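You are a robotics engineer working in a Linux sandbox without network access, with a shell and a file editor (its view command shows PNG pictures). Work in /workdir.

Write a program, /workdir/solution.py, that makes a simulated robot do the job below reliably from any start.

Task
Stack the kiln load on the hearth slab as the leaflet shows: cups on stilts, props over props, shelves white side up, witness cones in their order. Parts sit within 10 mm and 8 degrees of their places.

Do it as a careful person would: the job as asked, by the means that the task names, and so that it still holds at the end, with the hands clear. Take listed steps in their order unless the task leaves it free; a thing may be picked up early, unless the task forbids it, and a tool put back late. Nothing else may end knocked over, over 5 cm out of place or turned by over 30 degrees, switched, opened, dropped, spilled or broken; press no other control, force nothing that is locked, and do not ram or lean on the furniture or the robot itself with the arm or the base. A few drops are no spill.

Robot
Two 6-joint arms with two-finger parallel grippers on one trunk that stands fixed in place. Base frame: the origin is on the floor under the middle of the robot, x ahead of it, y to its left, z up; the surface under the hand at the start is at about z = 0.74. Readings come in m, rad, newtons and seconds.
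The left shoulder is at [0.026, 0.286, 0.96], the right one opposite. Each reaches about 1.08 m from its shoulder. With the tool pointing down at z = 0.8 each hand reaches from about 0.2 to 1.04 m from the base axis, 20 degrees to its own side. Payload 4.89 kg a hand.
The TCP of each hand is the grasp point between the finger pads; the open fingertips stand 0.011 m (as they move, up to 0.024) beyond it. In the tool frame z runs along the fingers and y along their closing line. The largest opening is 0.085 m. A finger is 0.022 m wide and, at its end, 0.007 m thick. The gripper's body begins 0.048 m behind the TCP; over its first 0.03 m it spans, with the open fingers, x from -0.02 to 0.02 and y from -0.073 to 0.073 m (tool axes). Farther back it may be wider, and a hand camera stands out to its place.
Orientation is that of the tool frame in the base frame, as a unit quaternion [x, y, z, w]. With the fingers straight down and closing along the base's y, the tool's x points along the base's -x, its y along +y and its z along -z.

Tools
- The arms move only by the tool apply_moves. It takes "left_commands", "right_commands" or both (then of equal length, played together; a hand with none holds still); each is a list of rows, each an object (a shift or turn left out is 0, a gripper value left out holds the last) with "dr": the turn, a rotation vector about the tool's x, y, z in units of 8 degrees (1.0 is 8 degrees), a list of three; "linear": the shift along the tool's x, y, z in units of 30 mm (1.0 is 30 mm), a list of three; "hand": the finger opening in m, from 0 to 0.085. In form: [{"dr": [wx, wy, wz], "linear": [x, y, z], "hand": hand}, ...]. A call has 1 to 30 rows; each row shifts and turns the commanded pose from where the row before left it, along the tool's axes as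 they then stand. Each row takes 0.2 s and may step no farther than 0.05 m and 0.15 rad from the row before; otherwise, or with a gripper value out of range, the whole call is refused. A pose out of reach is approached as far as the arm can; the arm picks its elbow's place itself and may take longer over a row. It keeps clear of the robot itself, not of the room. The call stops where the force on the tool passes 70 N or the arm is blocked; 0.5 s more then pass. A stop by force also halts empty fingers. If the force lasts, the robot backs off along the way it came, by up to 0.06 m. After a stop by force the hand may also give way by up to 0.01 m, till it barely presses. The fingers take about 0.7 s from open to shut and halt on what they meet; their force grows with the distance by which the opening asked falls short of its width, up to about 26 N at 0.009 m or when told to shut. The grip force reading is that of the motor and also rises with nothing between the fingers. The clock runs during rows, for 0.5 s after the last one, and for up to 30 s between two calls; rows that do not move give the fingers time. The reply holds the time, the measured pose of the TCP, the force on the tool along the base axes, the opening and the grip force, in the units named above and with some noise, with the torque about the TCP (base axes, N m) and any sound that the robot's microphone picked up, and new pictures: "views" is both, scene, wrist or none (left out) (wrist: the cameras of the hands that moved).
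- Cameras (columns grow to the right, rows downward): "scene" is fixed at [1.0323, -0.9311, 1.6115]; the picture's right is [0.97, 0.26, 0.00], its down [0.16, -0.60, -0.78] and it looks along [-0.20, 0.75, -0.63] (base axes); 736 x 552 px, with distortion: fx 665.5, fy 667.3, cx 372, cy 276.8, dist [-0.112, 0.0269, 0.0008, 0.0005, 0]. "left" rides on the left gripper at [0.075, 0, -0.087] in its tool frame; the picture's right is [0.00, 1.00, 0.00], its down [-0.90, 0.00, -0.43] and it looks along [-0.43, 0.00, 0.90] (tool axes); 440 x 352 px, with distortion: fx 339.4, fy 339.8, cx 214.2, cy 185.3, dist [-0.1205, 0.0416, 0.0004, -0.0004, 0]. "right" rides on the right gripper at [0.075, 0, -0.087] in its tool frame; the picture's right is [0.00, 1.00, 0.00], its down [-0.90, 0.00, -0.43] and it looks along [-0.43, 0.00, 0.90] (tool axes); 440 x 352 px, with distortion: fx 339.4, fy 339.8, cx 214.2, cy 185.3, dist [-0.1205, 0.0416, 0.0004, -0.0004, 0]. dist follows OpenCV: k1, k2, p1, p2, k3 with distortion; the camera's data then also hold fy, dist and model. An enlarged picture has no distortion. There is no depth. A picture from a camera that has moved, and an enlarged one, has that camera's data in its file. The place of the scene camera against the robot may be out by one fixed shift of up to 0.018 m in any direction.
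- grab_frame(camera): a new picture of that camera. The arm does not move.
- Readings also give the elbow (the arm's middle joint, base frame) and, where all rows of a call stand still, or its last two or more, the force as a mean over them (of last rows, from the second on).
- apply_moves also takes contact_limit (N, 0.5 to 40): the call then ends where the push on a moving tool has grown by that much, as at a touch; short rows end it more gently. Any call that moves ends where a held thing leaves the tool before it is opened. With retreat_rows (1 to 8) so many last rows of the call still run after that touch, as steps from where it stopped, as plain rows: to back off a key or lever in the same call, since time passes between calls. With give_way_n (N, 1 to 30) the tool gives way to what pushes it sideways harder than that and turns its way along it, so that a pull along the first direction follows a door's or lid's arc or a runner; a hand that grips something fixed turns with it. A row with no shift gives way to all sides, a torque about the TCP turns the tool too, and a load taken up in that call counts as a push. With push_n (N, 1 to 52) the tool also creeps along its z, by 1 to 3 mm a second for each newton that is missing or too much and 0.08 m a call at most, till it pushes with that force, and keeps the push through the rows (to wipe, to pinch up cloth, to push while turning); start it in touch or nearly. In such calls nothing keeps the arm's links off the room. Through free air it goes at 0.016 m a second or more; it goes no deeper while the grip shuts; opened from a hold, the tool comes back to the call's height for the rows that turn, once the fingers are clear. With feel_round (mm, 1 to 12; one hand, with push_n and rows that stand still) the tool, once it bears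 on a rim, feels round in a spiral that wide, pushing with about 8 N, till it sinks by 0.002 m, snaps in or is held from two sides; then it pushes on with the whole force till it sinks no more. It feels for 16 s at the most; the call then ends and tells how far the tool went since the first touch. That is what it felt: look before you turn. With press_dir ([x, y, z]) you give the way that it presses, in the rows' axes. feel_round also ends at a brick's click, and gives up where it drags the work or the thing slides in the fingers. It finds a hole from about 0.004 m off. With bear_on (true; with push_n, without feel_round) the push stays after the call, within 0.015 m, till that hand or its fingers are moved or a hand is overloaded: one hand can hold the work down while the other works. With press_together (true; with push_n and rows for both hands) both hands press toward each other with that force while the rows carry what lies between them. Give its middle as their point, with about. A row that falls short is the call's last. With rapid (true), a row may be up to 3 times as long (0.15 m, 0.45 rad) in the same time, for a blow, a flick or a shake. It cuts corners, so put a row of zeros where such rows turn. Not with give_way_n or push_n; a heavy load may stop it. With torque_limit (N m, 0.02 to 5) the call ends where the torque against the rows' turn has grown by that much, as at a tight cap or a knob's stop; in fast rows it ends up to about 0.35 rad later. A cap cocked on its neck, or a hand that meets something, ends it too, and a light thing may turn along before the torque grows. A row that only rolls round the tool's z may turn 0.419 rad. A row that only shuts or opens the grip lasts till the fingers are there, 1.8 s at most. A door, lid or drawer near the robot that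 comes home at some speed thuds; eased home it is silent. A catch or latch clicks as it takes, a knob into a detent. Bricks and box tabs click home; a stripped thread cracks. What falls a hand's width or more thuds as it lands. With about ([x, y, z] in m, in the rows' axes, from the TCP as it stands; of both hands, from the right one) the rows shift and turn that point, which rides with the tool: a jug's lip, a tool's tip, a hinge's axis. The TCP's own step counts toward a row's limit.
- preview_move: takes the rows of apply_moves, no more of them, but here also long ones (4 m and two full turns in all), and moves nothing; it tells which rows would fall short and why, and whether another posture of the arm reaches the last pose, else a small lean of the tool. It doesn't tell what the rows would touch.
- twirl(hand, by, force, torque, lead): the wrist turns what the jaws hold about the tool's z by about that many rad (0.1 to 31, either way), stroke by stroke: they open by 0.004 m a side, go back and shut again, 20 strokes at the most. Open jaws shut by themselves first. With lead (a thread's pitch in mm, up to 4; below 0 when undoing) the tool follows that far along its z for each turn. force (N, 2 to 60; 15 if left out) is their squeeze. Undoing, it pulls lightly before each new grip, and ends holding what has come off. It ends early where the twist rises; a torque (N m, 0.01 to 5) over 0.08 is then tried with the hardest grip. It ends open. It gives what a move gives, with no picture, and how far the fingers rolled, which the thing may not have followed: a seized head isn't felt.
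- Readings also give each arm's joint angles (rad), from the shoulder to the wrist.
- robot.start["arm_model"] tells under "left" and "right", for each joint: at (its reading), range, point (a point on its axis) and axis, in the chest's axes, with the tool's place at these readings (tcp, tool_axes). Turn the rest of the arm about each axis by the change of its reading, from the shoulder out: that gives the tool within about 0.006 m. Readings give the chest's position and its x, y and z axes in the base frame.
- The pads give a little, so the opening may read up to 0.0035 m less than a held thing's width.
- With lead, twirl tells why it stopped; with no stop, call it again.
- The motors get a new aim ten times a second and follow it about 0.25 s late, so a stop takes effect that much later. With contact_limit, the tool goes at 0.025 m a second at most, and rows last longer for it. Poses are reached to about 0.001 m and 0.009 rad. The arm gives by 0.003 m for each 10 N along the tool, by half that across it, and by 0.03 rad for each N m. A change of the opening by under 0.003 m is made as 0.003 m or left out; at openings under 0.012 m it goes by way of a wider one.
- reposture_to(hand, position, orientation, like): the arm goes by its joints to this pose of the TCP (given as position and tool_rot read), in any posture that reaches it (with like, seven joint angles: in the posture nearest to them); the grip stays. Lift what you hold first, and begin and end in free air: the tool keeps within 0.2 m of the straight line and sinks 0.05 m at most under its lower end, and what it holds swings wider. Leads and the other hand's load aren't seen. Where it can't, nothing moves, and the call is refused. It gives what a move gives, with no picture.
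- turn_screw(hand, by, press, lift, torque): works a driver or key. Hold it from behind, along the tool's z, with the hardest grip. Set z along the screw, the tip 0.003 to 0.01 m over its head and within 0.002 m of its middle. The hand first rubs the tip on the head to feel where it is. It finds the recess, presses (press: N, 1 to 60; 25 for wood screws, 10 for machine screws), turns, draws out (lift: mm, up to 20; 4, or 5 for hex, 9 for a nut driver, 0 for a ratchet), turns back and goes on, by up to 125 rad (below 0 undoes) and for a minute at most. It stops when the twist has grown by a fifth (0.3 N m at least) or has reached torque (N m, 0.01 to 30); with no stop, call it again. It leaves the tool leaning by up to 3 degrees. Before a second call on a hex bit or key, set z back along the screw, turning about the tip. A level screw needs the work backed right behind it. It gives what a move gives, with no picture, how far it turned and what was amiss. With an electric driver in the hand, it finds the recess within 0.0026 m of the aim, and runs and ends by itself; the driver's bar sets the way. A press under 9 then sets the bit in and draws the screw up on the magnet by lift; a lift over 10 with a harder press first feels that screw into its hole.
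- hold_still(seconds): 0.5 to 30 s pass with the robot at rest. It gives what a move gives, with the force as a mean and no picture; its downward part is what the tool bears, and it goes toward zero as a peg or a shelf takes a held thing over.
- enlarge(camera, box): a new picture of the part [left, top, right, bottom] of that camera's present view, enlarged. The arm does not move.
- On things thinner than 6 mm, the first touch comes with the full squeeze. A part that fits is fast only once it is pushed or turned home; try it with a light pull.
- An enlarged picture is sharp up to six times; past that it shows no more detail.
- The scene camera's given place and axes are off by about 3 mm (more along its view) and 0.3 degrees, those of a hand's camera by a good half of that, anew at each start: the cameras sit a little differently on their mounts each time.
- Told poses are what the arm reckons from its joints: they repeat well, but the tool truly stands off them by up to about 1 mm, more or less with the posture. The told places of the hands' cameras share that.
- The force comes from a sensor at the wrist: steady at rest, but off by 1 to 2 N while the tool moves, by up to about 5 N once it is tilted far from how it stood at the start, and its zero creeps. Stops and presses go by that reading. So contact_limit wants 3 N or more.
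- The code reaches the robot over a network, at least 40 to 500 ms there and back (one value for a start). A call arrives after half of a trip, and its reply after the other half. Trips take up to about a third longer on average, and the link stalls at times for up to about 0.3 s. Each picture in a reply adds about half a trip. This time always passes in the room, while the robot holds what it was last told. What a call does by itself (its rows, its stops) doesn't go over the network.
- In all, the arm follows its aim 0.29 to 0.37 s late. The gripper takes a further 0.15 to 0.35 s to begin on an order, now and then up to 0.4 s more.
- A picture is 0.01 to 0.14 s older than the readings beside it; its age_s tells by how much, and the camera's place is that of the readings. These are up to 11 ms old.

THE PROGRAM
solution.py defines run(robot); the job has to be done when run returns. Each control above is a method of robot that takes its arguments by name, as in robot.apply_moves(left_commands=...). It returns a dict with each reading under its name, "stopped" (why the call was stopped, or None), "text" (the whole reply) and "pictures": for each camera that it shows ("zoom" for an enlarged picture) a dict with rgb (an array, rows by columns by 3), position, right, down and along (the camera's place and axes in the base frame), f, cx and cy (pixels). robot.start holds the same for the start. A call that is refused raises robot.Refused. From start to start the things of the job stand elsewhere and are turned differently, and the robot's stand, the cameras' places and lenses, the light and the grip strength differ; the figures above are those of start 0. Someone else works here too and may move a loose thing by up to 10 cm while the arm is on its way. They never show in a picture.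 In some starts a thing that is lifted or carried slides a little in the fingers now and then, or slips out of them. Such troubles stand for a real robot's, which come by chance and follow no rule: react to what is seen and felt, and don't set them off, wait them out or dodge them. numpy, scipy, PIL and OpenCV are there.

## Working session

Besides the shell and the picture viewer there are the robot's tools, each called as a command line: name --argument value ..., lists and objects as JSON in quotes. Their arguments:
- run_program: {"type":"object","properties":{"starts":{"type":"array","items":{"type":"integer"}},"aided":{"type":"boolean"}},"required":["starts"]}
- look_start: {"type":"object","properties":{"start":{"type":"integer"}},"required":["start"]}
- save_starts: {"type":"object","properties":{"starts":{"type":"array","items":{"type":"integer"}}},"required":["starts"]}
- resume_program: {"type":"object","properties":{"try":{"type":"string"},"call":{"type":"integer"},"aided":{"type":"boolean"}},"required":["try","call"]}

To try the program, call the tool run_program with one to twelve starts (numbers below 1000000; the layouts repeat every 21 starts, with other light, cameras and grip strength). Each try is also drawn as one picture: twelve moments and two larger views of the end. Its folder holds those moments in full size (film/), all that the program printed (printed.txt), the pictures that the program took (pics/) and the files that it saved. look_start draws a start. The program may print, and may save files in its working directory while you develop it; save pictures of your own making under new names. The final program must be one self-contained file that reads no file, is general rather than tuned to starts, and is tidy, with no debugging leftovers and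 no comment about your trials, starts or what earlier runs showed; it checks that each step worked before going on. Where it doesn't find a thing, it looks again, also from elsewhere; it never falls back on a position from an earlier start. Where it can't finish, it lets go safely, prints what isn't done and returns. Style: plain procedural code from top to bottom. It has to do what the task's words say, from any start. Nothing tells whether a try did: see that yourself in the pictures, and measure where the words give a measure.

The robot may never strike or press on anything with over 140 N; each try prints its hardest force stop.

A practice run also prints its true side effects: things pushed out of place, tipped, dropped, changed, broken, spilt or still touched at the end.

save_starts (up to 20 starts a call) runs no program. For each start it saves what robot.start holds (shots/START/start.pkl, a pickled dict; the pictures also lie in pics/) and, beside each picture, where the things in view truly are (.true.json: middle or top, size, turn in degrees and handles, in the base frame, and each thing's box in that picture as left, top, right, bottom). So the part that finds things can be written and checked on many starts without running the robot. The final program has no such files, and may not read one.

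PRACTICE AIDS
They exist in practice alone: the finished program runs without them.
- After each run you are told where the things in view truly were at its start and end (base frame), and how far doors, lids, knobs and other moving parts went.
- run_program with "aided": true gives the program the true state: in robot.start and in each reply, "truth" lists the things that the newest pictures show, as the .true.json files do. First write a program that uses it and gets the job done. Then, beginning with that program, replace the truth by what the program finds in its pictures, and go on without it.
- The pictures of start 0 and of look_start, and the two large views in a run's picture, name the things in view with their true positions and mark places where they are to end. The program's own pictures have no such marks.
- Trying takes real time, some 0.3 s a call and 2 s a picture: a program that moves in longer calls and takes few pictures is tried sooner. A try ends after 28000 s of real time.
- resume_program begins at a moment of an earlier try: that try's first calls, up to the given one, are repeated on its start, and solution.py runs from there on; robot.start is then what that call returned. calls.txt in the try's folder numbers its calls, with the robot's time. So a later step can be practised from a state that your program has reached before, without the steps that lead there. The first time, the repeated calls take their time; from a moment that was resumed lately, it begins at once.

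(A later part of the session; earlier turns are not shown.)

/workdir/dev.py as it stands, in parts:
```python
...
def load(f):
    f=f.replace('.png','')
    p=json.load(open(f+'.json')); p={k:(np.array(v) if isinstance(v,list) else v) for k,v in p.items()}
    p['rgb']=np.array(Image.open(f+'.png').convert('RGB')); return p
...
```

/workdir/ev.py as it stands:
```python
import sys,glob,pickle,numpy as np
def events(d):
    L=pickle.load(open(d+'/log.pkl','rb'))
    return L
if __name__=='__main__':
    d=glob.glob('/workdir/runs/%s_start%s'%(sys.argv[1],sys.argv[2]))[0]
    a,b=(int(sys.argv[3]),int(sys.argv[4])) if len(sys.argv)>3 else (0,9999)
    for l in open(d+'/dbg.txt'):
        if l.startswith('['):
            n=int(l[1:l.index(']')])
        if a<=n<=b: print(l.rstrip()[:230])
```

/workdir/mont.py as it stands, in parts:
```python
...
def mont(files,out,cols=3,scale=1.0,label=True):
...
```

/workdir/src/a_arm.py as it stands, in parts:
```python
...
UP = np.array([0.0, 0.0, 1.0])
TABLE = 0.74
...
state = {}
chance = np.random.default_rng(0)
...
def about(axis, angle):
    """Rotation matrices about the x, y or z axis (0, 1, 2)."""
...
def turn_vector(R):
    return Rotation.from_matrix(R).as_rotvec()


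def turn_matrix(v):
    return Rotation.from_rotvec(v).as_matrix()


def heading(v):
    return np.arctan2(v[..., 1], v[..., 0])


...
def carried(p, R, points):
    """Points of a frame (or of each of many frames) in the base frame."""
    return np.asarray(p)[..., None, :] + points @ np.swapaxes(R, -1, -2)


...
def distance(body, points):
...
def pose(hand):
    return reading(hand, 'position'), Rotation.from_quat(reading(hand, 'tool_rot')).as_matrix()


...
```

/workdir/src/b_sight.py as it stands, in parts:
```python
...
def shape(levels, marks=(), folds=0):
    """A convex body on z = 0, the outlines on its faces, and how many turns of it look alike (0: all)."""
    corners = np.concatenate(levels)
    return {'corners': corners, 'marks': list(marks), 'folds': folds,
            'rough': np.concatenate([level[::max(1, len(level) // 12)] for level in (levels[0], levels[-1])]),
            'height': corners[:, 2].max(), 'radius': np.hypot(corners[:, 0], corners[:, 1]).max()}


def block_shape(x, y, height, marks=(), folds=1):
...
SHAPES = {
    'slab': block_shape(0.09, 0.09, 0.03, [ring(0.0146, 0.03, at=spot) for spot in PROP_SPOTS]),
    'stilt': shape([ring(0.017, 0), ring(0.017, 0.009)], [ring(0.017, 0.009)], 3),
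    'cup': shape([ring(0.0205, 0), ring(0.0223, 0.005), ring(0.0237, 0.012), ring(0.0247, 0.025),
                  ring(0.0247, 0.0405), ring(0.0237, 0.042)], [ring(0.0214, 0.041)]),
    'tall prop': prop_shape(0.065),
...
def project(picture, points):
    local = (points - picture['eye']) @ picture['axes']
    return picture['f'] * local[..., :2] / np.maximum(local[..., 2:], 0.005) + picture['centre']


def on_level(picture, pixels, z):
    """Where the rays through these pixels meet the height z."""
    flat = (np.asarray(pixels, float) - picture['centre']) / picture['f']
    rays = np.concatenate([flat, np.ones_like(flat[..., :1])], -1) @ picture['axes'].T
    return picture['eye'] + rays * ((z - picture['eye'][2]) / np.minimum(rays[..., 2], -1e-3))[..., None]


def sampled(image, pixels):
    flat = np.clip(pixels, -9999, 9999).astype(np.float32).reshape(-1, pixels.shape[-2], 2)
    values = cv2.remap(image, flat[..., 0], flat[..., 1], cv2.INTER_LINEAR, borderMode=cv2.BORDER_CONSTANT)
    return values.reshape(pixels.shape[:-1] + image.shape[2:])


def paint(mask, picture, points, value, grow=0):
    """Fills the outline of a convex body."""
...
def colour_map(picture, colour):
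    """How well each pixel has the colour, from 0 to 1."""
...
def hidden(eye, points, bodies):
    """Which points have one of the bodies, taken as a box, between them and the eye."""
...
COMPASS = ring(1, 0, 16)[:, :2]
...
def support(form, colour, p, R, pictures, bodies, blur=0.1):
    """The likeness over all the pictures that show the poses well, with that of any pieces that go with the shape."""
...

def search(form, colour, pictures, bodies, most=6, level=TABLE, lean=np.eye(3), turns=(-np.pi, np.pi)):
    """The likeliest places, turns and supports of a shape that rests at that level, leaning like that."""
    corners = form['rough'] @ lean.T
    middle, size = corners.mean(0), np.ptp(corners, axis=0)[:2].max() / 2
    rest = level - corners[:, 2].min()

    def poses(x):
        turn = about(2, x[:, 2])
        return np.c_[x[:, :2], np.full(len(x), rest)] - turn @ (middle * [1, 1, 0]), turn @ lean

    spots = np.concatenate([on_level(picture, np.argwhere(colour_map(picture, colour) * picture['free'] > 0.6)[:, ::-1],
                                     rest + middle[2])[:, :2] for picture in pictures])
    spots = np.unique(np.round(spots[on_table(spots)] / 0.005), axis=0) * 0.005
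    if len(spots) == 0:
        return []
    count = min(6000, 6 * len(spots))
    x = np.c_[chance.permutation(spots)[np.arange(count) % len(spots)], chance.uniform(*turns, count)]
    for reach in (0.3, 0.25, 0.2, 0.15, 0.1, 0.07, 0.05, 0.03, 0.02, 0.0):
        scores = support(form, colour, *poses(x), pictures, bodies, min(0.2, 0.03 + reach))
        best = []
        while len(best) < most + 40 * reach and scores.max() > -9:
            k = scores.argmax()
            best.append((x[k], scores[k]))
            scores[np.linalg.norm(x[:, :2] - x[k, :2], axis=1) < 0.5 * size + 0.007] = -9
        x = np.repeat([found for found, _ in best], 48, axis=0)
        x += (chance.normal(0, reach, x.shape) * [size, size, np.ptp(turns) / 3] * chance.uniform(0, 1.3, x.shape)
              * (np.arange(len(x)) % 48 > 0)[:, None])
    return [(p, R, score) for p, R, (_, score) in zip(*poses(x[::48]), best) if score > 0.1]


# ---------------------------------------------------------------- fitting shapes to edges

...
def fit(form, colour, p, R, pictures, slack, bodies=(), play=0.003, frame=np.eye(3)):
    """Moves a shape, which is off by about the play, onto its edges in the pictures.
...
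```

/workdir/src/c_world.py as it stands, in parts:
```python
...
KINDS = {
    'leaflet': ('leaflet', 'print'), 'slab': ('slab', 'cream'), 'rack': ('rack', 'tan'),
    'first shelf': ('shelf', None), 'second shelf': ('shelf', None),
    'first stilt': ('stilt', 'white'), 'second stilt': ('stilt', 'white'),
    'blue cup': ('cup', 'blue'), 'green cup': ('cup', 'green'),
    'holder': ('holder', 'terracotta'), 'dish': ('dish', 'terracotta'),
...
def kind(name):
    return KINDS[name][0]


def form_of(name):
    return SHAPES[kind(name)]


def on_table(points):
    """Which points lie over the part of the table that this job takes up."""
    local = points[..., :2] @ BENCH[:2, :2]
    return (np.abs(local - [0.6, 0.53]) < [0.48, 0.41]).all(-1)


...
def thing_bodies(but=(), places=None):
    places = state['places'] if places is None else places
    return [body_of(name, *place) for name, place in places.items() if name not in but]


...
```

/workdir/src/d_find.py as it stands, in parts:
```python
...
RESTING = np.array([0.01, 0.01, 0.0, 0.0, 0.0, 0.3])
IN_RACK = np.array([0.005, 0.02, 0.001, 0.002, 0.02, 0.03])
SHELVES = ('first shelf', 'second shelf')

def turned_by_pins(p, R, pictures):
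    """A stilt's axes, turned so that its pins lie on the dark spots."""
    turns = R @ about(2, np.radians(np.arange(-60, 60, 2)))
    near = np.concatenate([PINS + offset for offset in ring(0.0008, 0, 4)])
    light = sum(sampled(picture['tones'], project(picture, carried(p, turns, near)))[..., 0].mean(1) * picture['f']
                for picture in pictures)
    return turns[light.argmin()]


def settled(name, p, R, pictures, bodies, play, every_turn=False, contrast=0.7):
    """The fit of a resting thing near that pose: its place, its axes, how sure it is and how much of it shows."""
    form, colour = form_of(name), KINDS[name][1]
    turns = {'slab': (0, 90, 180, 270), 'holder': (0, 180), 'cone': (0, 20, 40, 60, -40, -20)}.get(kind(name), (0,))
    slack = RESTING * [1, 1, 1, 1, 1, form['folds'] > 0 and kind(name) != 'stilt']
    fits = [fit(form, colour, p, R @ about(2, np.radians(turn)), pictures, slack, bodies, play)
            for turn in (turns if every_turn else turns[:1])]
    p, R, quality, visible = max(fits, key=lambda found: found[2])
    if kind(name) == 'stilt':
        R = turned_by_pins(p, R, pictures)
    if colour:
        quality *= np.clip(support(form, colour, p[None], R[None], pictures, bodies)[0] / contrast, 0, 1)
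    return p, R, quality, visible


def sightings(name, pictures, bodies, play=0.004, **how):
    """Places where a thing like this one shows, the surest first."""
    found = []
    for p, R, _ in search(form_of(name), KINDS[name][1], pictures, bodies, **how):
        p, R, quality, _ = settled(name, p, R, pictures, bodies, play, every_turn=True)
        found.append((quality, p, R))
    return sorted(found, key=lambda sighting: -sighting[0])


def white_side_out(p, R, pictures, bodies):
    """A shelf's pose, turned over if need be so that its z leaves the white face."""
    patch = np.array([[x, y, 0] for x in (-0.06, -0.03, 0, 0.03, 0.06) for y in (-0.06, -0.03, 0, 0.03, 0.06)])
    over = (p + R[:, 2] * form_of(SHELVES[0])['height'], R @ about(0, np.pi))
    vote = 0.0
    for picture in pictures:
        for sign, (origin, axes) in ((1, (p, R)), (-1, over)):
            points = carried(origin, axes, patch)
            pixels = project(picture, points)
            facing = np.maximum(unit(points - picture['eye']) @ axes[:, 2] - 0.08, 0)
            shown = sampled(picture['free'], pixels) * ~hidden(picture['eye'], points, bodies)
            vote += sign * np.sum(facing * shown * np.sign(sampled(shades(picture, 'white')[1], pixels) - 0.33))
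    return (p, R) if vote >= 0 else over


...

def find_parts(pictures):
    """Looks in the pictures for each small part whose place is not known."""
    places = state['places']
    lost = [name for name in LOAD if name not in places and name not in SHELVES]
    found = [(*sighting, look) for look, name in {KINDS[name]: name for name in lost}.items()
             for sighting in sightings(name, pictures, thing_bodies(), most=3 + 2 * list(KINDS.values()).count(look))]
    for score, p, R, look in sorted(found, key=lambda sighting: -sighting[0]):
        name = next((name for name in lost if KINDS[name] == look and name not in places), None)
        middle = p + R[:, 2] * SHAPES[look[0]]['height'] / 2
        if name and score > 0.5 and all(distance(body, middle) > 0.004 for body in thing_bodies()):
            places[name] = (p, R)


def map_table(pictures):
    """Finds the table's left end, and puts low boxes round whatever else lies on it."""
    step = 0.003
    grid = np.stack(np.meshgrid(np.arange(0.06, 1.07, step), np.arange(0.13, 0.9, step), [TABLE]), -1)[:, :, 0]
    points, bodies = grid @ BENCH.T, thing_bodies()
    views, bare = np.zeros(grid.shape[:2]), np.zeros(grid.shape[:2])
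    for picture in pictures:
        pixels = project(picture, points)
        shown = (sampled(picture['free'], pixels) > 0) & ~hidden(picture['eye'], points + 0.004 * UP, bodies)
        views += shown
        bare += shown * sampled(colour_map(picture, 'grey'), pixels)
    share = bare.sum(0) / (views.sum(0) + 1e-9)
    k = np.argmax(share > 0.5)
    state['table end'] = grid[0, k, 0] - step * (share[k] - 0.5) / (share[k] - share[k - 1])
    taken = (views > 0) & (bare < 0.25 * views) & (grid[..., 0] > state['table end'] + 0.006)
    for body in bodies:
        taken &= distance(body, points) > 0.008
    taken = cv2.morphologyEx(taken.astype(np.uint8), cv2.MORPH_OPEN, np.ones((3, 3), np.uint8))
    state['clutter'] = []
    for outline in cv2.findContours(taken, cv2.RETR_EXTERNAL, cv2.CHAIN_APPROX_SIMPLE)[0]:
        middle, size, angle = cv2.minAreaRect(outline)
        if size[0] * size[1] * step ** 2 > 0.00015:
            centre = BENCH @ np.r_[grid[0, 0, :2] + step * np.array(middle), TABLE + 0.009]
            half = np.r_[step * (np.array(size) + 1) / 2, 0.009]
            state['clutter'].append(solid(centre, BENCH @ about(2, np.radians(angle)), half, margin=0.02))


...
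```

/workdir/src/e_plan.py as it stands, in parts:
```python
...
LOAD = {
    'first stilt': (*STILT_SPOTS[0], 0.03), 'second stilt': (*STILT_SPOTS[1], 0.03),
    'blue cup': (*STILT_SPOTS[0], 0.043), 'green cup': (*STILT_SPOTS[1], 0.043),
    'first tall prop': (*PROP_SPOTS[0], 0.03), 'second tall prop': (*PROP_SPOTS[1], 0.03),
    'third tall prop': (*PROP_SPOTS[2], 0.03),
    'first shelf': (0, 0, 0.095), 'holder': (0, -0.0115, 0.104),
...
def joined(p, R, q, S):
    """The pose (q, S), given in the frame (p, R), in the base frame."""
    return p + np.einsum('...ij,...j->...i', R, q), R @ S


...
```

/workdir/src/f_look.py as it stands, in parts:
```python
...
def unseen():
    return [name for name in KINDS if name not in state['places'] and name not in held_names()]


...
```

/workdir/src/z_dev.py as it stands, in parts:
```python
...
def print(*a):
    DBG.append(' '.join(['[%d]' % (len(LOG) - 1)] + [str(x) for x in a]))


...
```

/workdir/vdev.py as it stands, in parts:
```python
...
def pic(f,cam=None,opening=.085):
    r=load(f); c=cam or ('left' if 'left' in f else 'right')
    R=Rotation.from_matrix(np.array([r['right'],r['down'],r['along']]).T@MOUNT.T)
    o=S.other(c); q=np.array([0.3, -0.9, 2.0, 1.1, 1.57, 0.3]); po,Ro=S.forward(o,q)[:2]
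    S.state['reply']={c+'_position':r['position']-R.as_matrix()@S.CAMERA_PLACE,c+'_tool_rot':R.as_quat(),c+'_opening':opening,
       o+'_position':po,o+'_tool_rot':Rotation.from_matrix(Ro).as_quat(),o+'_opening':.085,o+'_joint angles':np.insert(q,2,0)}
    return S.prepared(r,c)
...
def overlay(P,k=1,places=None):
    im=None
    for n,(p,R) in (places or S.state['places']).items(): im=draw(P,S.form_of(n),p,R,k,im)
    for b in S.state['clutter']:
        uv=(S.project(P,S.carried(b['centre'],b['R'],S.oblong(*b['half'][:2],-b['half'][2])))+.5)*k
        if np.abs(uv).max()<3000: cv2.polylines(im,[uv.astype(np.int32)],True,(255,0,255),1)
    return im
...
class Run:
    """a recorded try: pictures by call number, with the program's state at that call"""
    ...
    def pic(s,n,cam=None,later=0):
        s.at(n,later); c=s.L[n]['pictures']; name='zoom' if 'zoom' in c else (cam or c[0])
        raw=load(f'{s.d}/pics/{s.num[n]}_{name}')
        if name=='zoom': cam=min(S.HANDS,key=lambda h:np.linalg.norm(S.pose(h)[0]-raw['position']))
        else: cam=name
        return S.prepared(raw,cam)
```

View /workdir/tmp/a.png

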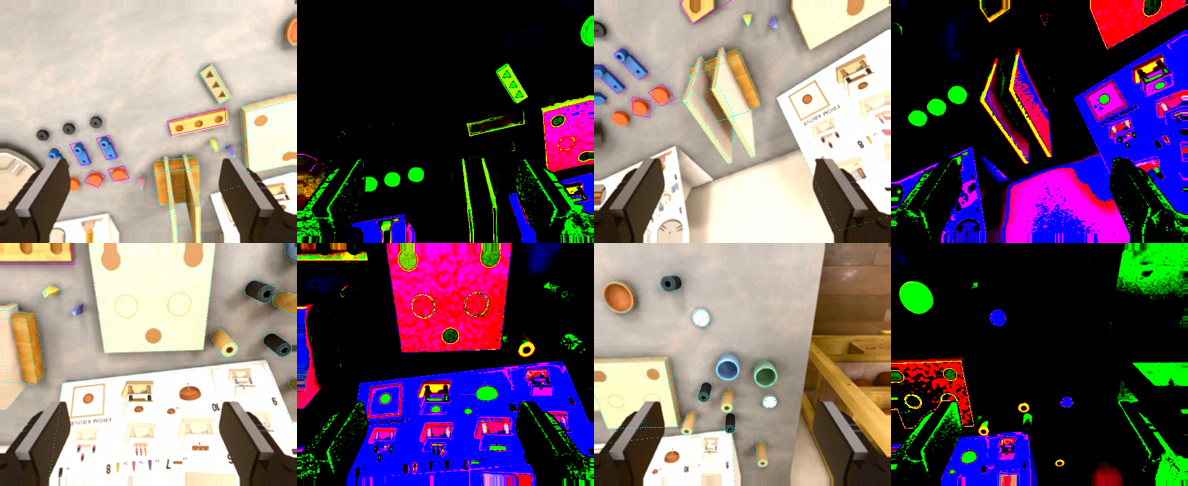

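```bash
cd /workdir && cat > tmp/v6.py <<'E'
from vdev import *
import re,time,collections
from multiprocessing import Pool
cv2.setNumThreads(1)
np.set_printoptions(precision=1,suppress=True,linewidth=200)
IN=np.array([0.001,0.0003,0.001,0.003,0.06,0.003])
def one(d):
    r=Run(d[5:]); out=[]
    for l in open(d+'/dbg.txt'):
        m=re.match(r'\[(\d+)\]   held',l)
        if not m: continue
        n=int(m[1]); st=r.L[n]['state']; h=list(st['held'])[0]; name,*g=st['held'][h]
        if 'shelf' in name or h not in r.L[n].get('pictures',[]): continue
        P=r.pic(n,h); tool=S.pose(h); p,R=S.joined(*tool,*g); P=dict(P,free=P['inside']); form=S.form_of(name); col=S.KINDS[name][1]
        c=lambda p,R:p+R[:,2]*(form['height']/2+.002*('stilt' in name))
        T=[t for t in r.L[n].get('truth',[]) if name.split()[-1] in t['name'] and np.linalg.norm(t['centre']-c(p,R))<.022]
        if not T: continue
        t=min(T,key=lambda t:np.linalg.norm(t['centre']-c(p,R)))
        F=[S.fit(form,col,p-s*S.UP,R,[P],IN,(),0.0015,tool[1]) for s in np.arange(0,.022,.003)]
        Q=np.array([f[2] for f in F]); sup=S.support(form,col,np.array([f[0] for f in F]),np.array([f[1] for f in F]),[P],())
        out.append((d[-2:],n,name,(t['centre']-c(p,R))*1000,Q,sup,np.array([(f[0]-p)*1000 for f in F]),[np.degrees(S.turn_vector(f[1]@R.T)@tool[1][:,1]) for f in F],t['tilt']))
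    return out
with Pool(2) as p: A=sum(p.map(one,sorted(glob.glob('runs/03[13]_*'))),[])
pickle.dump(A,open('tmp/held.pkl','wb')); print(len(A))
E
OMP_NUM_THREADS=1 python3 -c "exec(open('tmp/v6.py').read())"; python3 - <<'E'
import pickle,numpy as np,collections
np.set_printoptions(precision=1,suppress=True,linewidth=200)
A=pickle.load(open('/workdir/tmp/held.pkl','rb')); D=collections.defaultdict(list)
for d,n,name,e,Q,sup,X,pitch,tilt in A:
    k=np.argmax(Q-0.008*np.arange(len(Q))*3); D[name.split()[-1]].append((e[2],X[k][2]-e[2],np.linalg.norm((X[k]-e)[:2]),np.linalg.norm(e[:2]),Q[k],pitch[k]))
    if abs(X[k][2]-e[2])>3 or abs(e[2])>3: print(d,n,name,'true',e,'est',X[k],'Q',(Q*100).astype(int),'sup',(sup*100).astype(int),'pitch %.1f'%pitch[k],tilt)
for k,v in D.items():
    v=np.array(v); print(k,len(v),'zerr',np.percentile(v[:,1],[0,10,50,90,100]),'xy err',np.percentile(v[:,2],[50,90,100]),'prior xy',np.percentile(v[:,3],[50,90,100]),'Q',np.percentile(100*v[:,4],[0,10,50]),'pitch',np.percentile(v[:,5],[0,10,50,90,100]))
E
```

```text
230
48 134 holder true [ 0.9 -0.2 -3.7] est [ 1.3 -0.7 -2.4] Q [87 87 82 52 42 41 29 22] sup [61 61 62 61 53 41 39 36] pitch 0.9 0
70 86 second tall prop true [-0.  -0.2 -3.2] est [-0.1 -0.2 -4.2] Q [56 79 81 45 41 39 36 37] sup [37 32 30 21 23 22 24 17] pitch 1.7 0
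70 172 pink cone true [-0.8 -2.7 -2. ] est [-0.3  0.2 -8.8] Q [49 54 58 61 45 27 27 20] sup [42 39 53 54 55 20 24  7] pitch 4.9 3
71 146 yellow cone true [ 0.6 -3.  -0. ] est [-0.2 -0.3 -3.3] Q [75 78 78 58 49 29 40 52] sup [68 66 63 52 47 27 21 24] pitch 1.2 1
74 214 third short prop true [  0.5   0.1 -17.9] est [ -0.5   0.7 -15.2] Q [30 27 29 31 31 63 64 57] sup [14 28 29 33 40 51 52 53] pitch -2.1 1
74 217 third short prop true [  0.3   0.3 -17.4] est [ -0.7  -0.3 -18.2] Q [29 30 31 29 30 71 79 75] sup [12 27 28 31 41 51 51 51] pitch 0.1 1
74 221 third short prop true [  0.2   0.5 -17.7] est [ -1.   -0.2 -18.1] Q [27 28 27 28 26 67 80 67] sup [11 27 26 30 40 51 51 52] pitch 0.1 1
74 224 third short prop true [  0.6   0.3 -17.7] est [ -0.8  -0.1 -18.2] Q [25 26 25 25 24 74 79 74] sup [ 6 17 24 27 31 47 47 48] pitch 0.5 1
74 227 third short prop true [  0.3   0.1 -18. ] est [ -0.9   0.5 -15.6] Q [24 26 26 25 23 70 72 51] sup [ 5 20 25 26 34 48 48 48] pitch -1.7 0
74 230 third short prop true [  0.5   0.3 -18.2] est [ -1.    0.1 -18.4] Q [26 26 25 25 25 70 80 72] sup [ 5 16 22 22 26 46 46 47] pitch 0.5 0
75 130 holder true [-0.9  0.5 -5.1] est [ 0.7  0.6 -3.7] Q [58 90 90 52 33 39 37 25] sup [63 63 63 56 42 31 31 34] pitch -3.0 2
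76 217 third short prop true [-0.4 -0.9 -5.2] est [-0.1  0.7 -6.1] Q [30 64 75 37 32 24 27 25] sup [39 51 50 42 36 34 40 39] pitch 1.1 0
stilt 38 zerr [-1.2 -1.1 -0.3  0.5  0.8] xy err [1.1 1.6 2.4] prior xy [0.8 1.6 1.9] Q [52.  58.9 66.3] pitch [-1.8 -1.  -0.1  0.8  1.3]
cup 38 zerr [-1.2  0.   0.7  1.3  1.8] xy err [0.9 1.8 2.3] prior xy [0.9 1.6 2. ] Q [41.1 65.6 79.6] pitch [-1.2 -1.  -0.5 -0.   0.6]
prop 99 zerr [-2.6 -1.1 -0.2  0.8  2.7] xy err [1.  1.7 2.6] prior xy [0.8 2.  3.1] Q [50.6 63.3 76.5] pitch [-2.4 -1.   1.1  1.6  2.4]
holder 18 zerr [-0.5 -0.3  0.1  1.3  1.5] xy err [1.1 1.5 1.6] prior xy [0.9 1.5 2.6] Q [74.6 82.7 88.7] pitch [-3.  -1.2 -0.3  0.3  0.9]
cone 37 zerr [-6.8 -2.4 -0.5  0.4  1.7] xy err [2.2 3.5 3.9] prior xy [2.3 3.  3.4] Q [43.1 54.2 77.2] pitch [-3.3 -1.2  0.2  1.6  4.9]
```

```bash
cd /workdir && cp -r src tmp/src_033 && python3 - <<'E'
s=open('src/b_sight.py').read()
a=s.index('def search(form'); b=s.index('# ---------------------------------------------------------------- fitting shapes to edges')
s=s[:a]+'''def likeliest(form, colour, middles, R, freedom, pictures, bodies, most):
    """Improves guesses at a shape's middle and axes by trial, as far as they are free to shift and turn."""
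    middle, size = form['rough'].mean(0), max(form['radius'], form['height'] / 2)
    tries = 16 * np.count_nonzero(freedom)
    for reach in (0.3, 0.25, 0.2, 0.15, 0.1, 0.07, 0.05, 0.03, 0.02, 0.0):
        scores = support(form, colour, middles - R @ middle, R, pictures, bodies, min(0.2, 0.03 + reach))
        best = []
        while len(best) < most + 40 * reach and scores.max() > -9:
            k = scores.argmax()
            best.append((middles[k], R[k], scores[k]))
            scores[np.linalg.norm(middles - middles[k], axis=1) < 0.4 * size + 0.007] = -9
        jolts = chance.normal(0, reach, (len(best) * tries, 6)) * freedom * chance.uniform(0, 1.3, (len(best) * tries, 6))
        jolts[::tries] = 0
        middles = np.repeat([guess[0] for guess in best], tries, axis=0) + size * jolts[:, :3]
        R = turn_matrix(jolts[:, 3:]) @ np.repeat([guess[1] for guess in best], tries, axis=0)
    return [(at - axes @ middle, axes) for at, axes, score in best if score > 0.1]


def coloured(picture, colour):
    return np.argwhere(colour_map(picture, colour) * picture['free'] > 0.6)[:, ::-1]


def search(form, colour, pictures, bodies, most=6, lean=np.eye(3), turns=(-np.pi, np.pi)):
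    """The likeliest poses of a shape that rests on the table, leaning like that."""
    heights = (form['rough'] @ lean.T)[:, 2]
    level = TABLE + heights.mean() - heights.min()
    spots = np.concatenate([on_level(picture, coloured(picture, colour), level)[:, :2] for picture in pictures])
    spots = np.unique(np.round(spots[on_table(spots)] / 0.005), axis=0) * 0.005
    if len(spots) == 0:
        return []
    count = min(6000, 6 * len(spots))
    middles = np.c_[chance.permutation(spots)[np.arange(count) % len(spots)], np.full(count, level)]
    R = about(2, chance.uniform(*turns, count)) @ lean
    return likeliest(form, colour, middles, R, [0.8, 0.8, 0, 0, 0, np.ptp(turns) / 3], pictures, bodies, most)


def search_anyhow(form, colour, pictures, bodies, most=5):
    """The likeliest poses of a shape that may lie anyhow, on the table or on other things."""
    spots = np.concatenate([on_level(picture, pixels, TABLE + height) for picture in pictures
                            for pixels in [chance.permutation(coloured(picture, colour))[:6000]]
                            for height in np.arange(0.004, 0.2, 0.007)])
    spots = np.unique(np.round(spots[on_table(spots)] / 0.005), axis=0) * 0.005
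    for body in bodies:
        spots = spots[distance(body, spots) > 0.002]
    if len(spots) == 0:
        return []
    total, views = 0.0, 0.6
    for picture in pictures:
        pixels, image = project(picture, spots)[:, None], colour_map(picture, colour)
        depths = (spots - picture['eye']) @ picture['axes'][:, 2]
        around = pixels + (1.3 * max(form['radius'], form['height'] / 2) * picture['f'] / depths)[:, None, None] * COMPASS
        shown = sampled(picture['free'], pixels[:, 0]) * ~hidden(picture['eye'], spots, bodies)
        standing_out = sampled(image, pixels[:, 0]) - 0.6 * sampled(image, around.reshape(-1, 1, 2)[:, 0]).reshape(-1, 16).mean(1)
        total, views = total + shown * standing_out, views + shown
    middles = np.repeat(spots[np.argsort(-total / views)[:600]], 16, axis=0)
    R = Rotation.from_quat(chance.normal(size=(len(middles), 4))).as_matrix()
    R[::8] = about(2, chance.uniform(-np.pi, np.pi, len(R) // 8))
    return likeliest(form, colour, middles, R, [0.6, 0.6, 0.6, 1.5, 1.5, 1.5], pictures, bodies, most)


'''+s[b:]
s=s.replace('''def sampled(image, pixels):
    flat = np.clip(pixels, -9999, 9999).astype(np.float32).reshape(-1, pixels.shape[-2], 2)
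    values = cv2.remap(image, flat[..., 0], flat[..., 1], cv2.INTER_LINEAR, borderMode=cv2.BORDER_CONSTANT)
    return values.reshape(pixels.shape[:-1] + image.shape[2:])
''','''def sampled(image, pixels):
    count = pixels.size // 2
    flat = np.zeros((count // 256 + 1, 256, 2), np.float32)
    flat.reshape(-1, 2)[:count] = np.clip(pixels, -9999, 9999).reshape(-1, 2)
    values = cv2.remap(image, flat, None, cv2.INTER_LINEAR, borderMode=cv2.BORDER_CONSTANT)
    return values.reshape(-1, *image.shape[2:])[:count].reshape(pixels.shape[:-1] + image.shape[2:])
''')
s=s.replace('''        pixels, image = project(picture, spots)[:, None], colour_map(picture, colour)
        depths = (spots - picture['eye']) @ picture['axes'][:, 2]
        around = pixels + (1.3 * max(form['radius'], form['height'] / 2) * picture['f'] / depths)[:, None, None] * COMPASS
        shown = sampled(picture['free'], pixels[:, 0]) * ~hidden(picture['eye'], spots, bodies)
        standing_out = sampled(image, pixels[:, 0]) - 0.6 * sampled(image, around.reshape(-1, 1, 2)[:, 0]).reshape(-1, 16).mean(1)
        total, views = total + shown * standing_out, views + shown
''','''        pixels, image = project(picture, spots), colour_map(picture, colour)
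        reach = 1.3 * form['size'] * picture['f'] / np.linalg.norm(spots - picture['eye'], axis=1)
        around = sampled(image, pixels[:, None] + reach[:, None, None] * COMPASS[::2]).mean(1)
        shown = sampled(picture['free'], pixels) * ~hidden(picture['eye'], spots, bodies)
        total, views = total + shown * (sampled(image, pixels) - 0.6 * around), views + shown
''')
s=s.replace('''    middle, size = form['rough'].mean(0), max(form['radius'], form['height'] / 2)
    tries = 16 * np.count_nonzero(freedom)
''','''    middle, size, tries = form['rough'].mean(0), form['size'], 16 * np.count_nonzero(freedom)
''')
s=s.replace('''    corners = np.concatenate(levels)
    return {'corners': corners, 'marks': list(marks), 'folds': folds,
            'rough': np.concatenate([level[::max(1, len(level) // 12)] for level in (levels[0], levels[-1])]),
            'height': corners[:, 2].max(), 'radius': np.hypot(corners[:, 0], corners[:, 1]).max()}
''','''    corners = np.concatenate(levels)
    height, radius = corners[:, 2].max(), np.hypot(corners[:, 0], corners[:, 1]).max()
    return {'corners': corners, 'marks': list(marks), 'folds': folds,
            'rough': np.concatenate([level[::max(1, len(level) // 12)] for level in (levels[0], levels[-1])]),
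            'height': height, 'radius': radius, 'size': max(radius, height / 2)}
''')
open('src/b_sight.py','w').write(s)

s=open('src/d_find.py').read()
s=s.replace("    slack = RESTING * [1, 1, 1, 1, 1, form['folds'] > 0 and kind(name) != 'stilt']\n","    slack = RESTING * [1, 1, 1, 1, 1, form['folds'] > 0 and kind(name) != 'stilt' or not upright(R)]\n")
s=s.replace("for p, R, _ in search(","for p, R in search(")
s=s.replace('''def turned_by_pins(p, R, pictures):''','''def upright(R):
    return R[2, 2] > 0.99


def turned_over(name, p, R, axis=0, angle=np.pi):
    """A thing's pose, turned about one of its own axes through its middle."""
    half, turned = form_of(name)['height'] / 2, R @ about(axis, angle)
    return p + half * (R - turned)[:, 2], turned


def turned_by_pins(p, R, pictures):''')
s=s.replace("    over = (p + R[:, 2] * form_of(SHELVES[0])['height'], R @ about(0, np.pi))\n","    over = turned_over(SHELVES[0], p, R)\n")
a=s.index('def find_parts'); b=s.index('def map_table')
s=s[:a]+'''def at_rest(name, p, R):
    """A measured pose, made upright and put on a level of the table or the load where it nearly is so."""
    form = form_of(name)
    if 'prop' in name and R[2, 2] < 0:
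        p, R = turned_over(name, p, R)
    if upright(R):
        p, R = p + form['height'] / 2 * (R[:, 2] - UP), about(2, heading(R[:, 0]))
    rises = TABLE + np.array([0.0] + [place[2] for place in LOAD.values()]) - carried(p, R, form['corners'])[:, 2].min()
    rise = rises[np.abs(rises).argmin()]
    return p + (abs(rise) < 0.004 or rises[0] > 0) * rise * UP, R


def fallen_sightings(name, pictures, bodies, most):
    """Places where a thing like this one shows, lying anyhow."""
    form, colour = form_of(name), KINDS[name][1]
    turns = {'cone': product((0, 2), (0, 0.35, 0.7, 1.05, -0.35, -0.7, np.pi)), 'holder': product((0,), np.arange(4) * np.pi / 2)}
    turns = list(turns.get(kind(name), [(0, 0), (0, np.pi)] + [(axis, sign * np.pi / 2) for axis in (0, 1) for sign in (-1, 1)]))
    found = []
    for guess in search_anyhow(form, colour, pictures, bodies, most):
        fits = [fit(form, colour, *turned_over(name, *guess, *turn), pictures, ANYHOW, bodies, 0.004) for turn in turns]
        p, R = at_rest(name, *max(fits, key=lambda option: option[2])[:2])
        p, R, quality, _ = settled(name, p, R, pictures, bodies, 0.002, upright(R), contrast=0.5)
        found.append((quality, p, R))
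    return found


def find_parts(pictures, how=sightings):
    """Looks in the pictures for each small part whose place is not known."""
    places = state['places']
    lost = [name for name in unseen() if name in LOAD and name not in SHELVES]
    found = [(*sighting, look) for look, name in {KINDS[name]: name for name in lost}.items()
             for sighting in how(name, pictures, thing_bodies(), most=3 + 2 * list(KINDS.values()).count(look))]
    for score, p, R, look in sorted(found, key=lambda sighting: -sighting[0]):
        name = next((name for name in lost if KINDS[name] == look and name not in places), None)
        middle = p + R[:, 2] * SHAPES[look[0]]['height'] / 2
        alike = [body for body in thing_bodies() if how is sightings or KINDS[body['name']][1] in (look[1], 'print', None)]
        if name and score > 0.5 and all(distance(body, middle) > 0.004 for body in alike):
            places[name] = (p, R)


'''+s[b:]
s=s.replace("IN_RACK = ","ANYHOW = np.array([0.01, 0.01, 0.01, 0.3, 0.3, 0.3])\nIN_RACK = ",1)
open('src/d_find.py','w').write(s)
E
./mk.sh z_dev; python3 ev.py 031 42 100 140 | head -30; cat > tmp/v7.py <<'E'
from vdev import *
from mont import mont
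import time
np.set_printoptions(precision=3,suppress=True,linewidth=200)
r=Run('031_start42'); t=time.time()
N=[n for n in range(107,118) if r.L[n].get('pictures')]; print(N)
P=[r.pic(n) for n in N[:4]]; print(S.unseen())
print([t for n in N for t in r.L[n]['truth'] if t['tilt']>20 and 'prop' in t['name']][:1])
for k in (2,3,4):
    t=time.time()
    for q,p,R in S.fallen_sightings('third tall prop',P[:k],S.thing_bodies(),5): print(k,'%.2f'%q,p+R[:,2]*.0325,np.degrees(np.arccos(R[2,2])).round(0))
    print(time.time()-t)
S.find_parts(P,S.fallen_sightings); print(S.unseen())
mont([overlay(p) for p in P],'tmp/a.png',2,1)
E
python3 - < tmp/v7.py
```

```text
[101]   look 0.78 [-0.7  0.   0. ] [ 0.  0. -0.]
[101]   off [-0.3 -0.1  0. ] 110.3
[101] third tall prop right 0.0 tilt 0
[102]   look 0.86 [ 0.3 -1.1  0. ] [-0. -0.  0.]
[105]   grip 26.0 25.0 [-0.4  0.2  0.6]
[107]    !! call 107 stopped in row 19 (right hand): the held thing left the tool; the commanded pose is now the measured one []
[107] Trouble: a move was stopped: stopped in row 19 (right hand): the held thing left the tool; the commanded pose is now the measured one
[109]    looked 0 ['third tall prop']
[111]    looked 1 ['third tall prop']
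[119]    looked 2 ['third tall prop']
[127]    looked 3 ['third tall prop']
[127] Trouble: the third tall prop was not found
[129]    looked 0 ['third tall prop']
[131]    looked 1 ['third tall prop']
[139]    looked 2 ['third tall prop']
[107, 108, 109, 110, 111, 112, 113, 114, 115, 116, 117]
['third tall prop']
[{'name': 'tall kiln prop', 'centre': [0.735, -0.051, 0.768], 'size': [0.026, 0.026, 0.065], 'yaw': 50.0, 'tilt': 123, 'foot_top_z': [0.736, 0.8]}]
2 0.86 [ 0.735 -0.052  0.768] 58.0
2 0.14 [ 0.83  -0.151  0.775] 27.0
2 0.38 [ 0.988 -0.061  0.786] 33.0
2 0.20 [ 0.837 -0.155  0.764] 67.0
2 0.17 [ 0.715 -0.055  0.772] 0.0
2.2926459312438965
3 0.51 [0.939 0.092 0.783] 60.0
3 0.86 [ 0.734 -0.052  0.768] 58.0
3 0.45 [0.928 0.079 0.801] 63.0
3 0.47 [ 0.813 -0.158  0.846] 46.0
3 0.13 [ 0.839 -0.154  0.775] 25.0
3.530128002166748
4 0.49 [0.941 0.101 0.776] 57.0
4 0.85 [ 0.735 -0.052  0.768] 58.0
4 0.28 [ 0.884 -0.21   0.772] 43.0
4 0.41 [ 0.838 -0.159  0.754] 88.0
4 0.06 [ 0.718 -0.061  0.775] 17.0
4.613816261291504
[]
```

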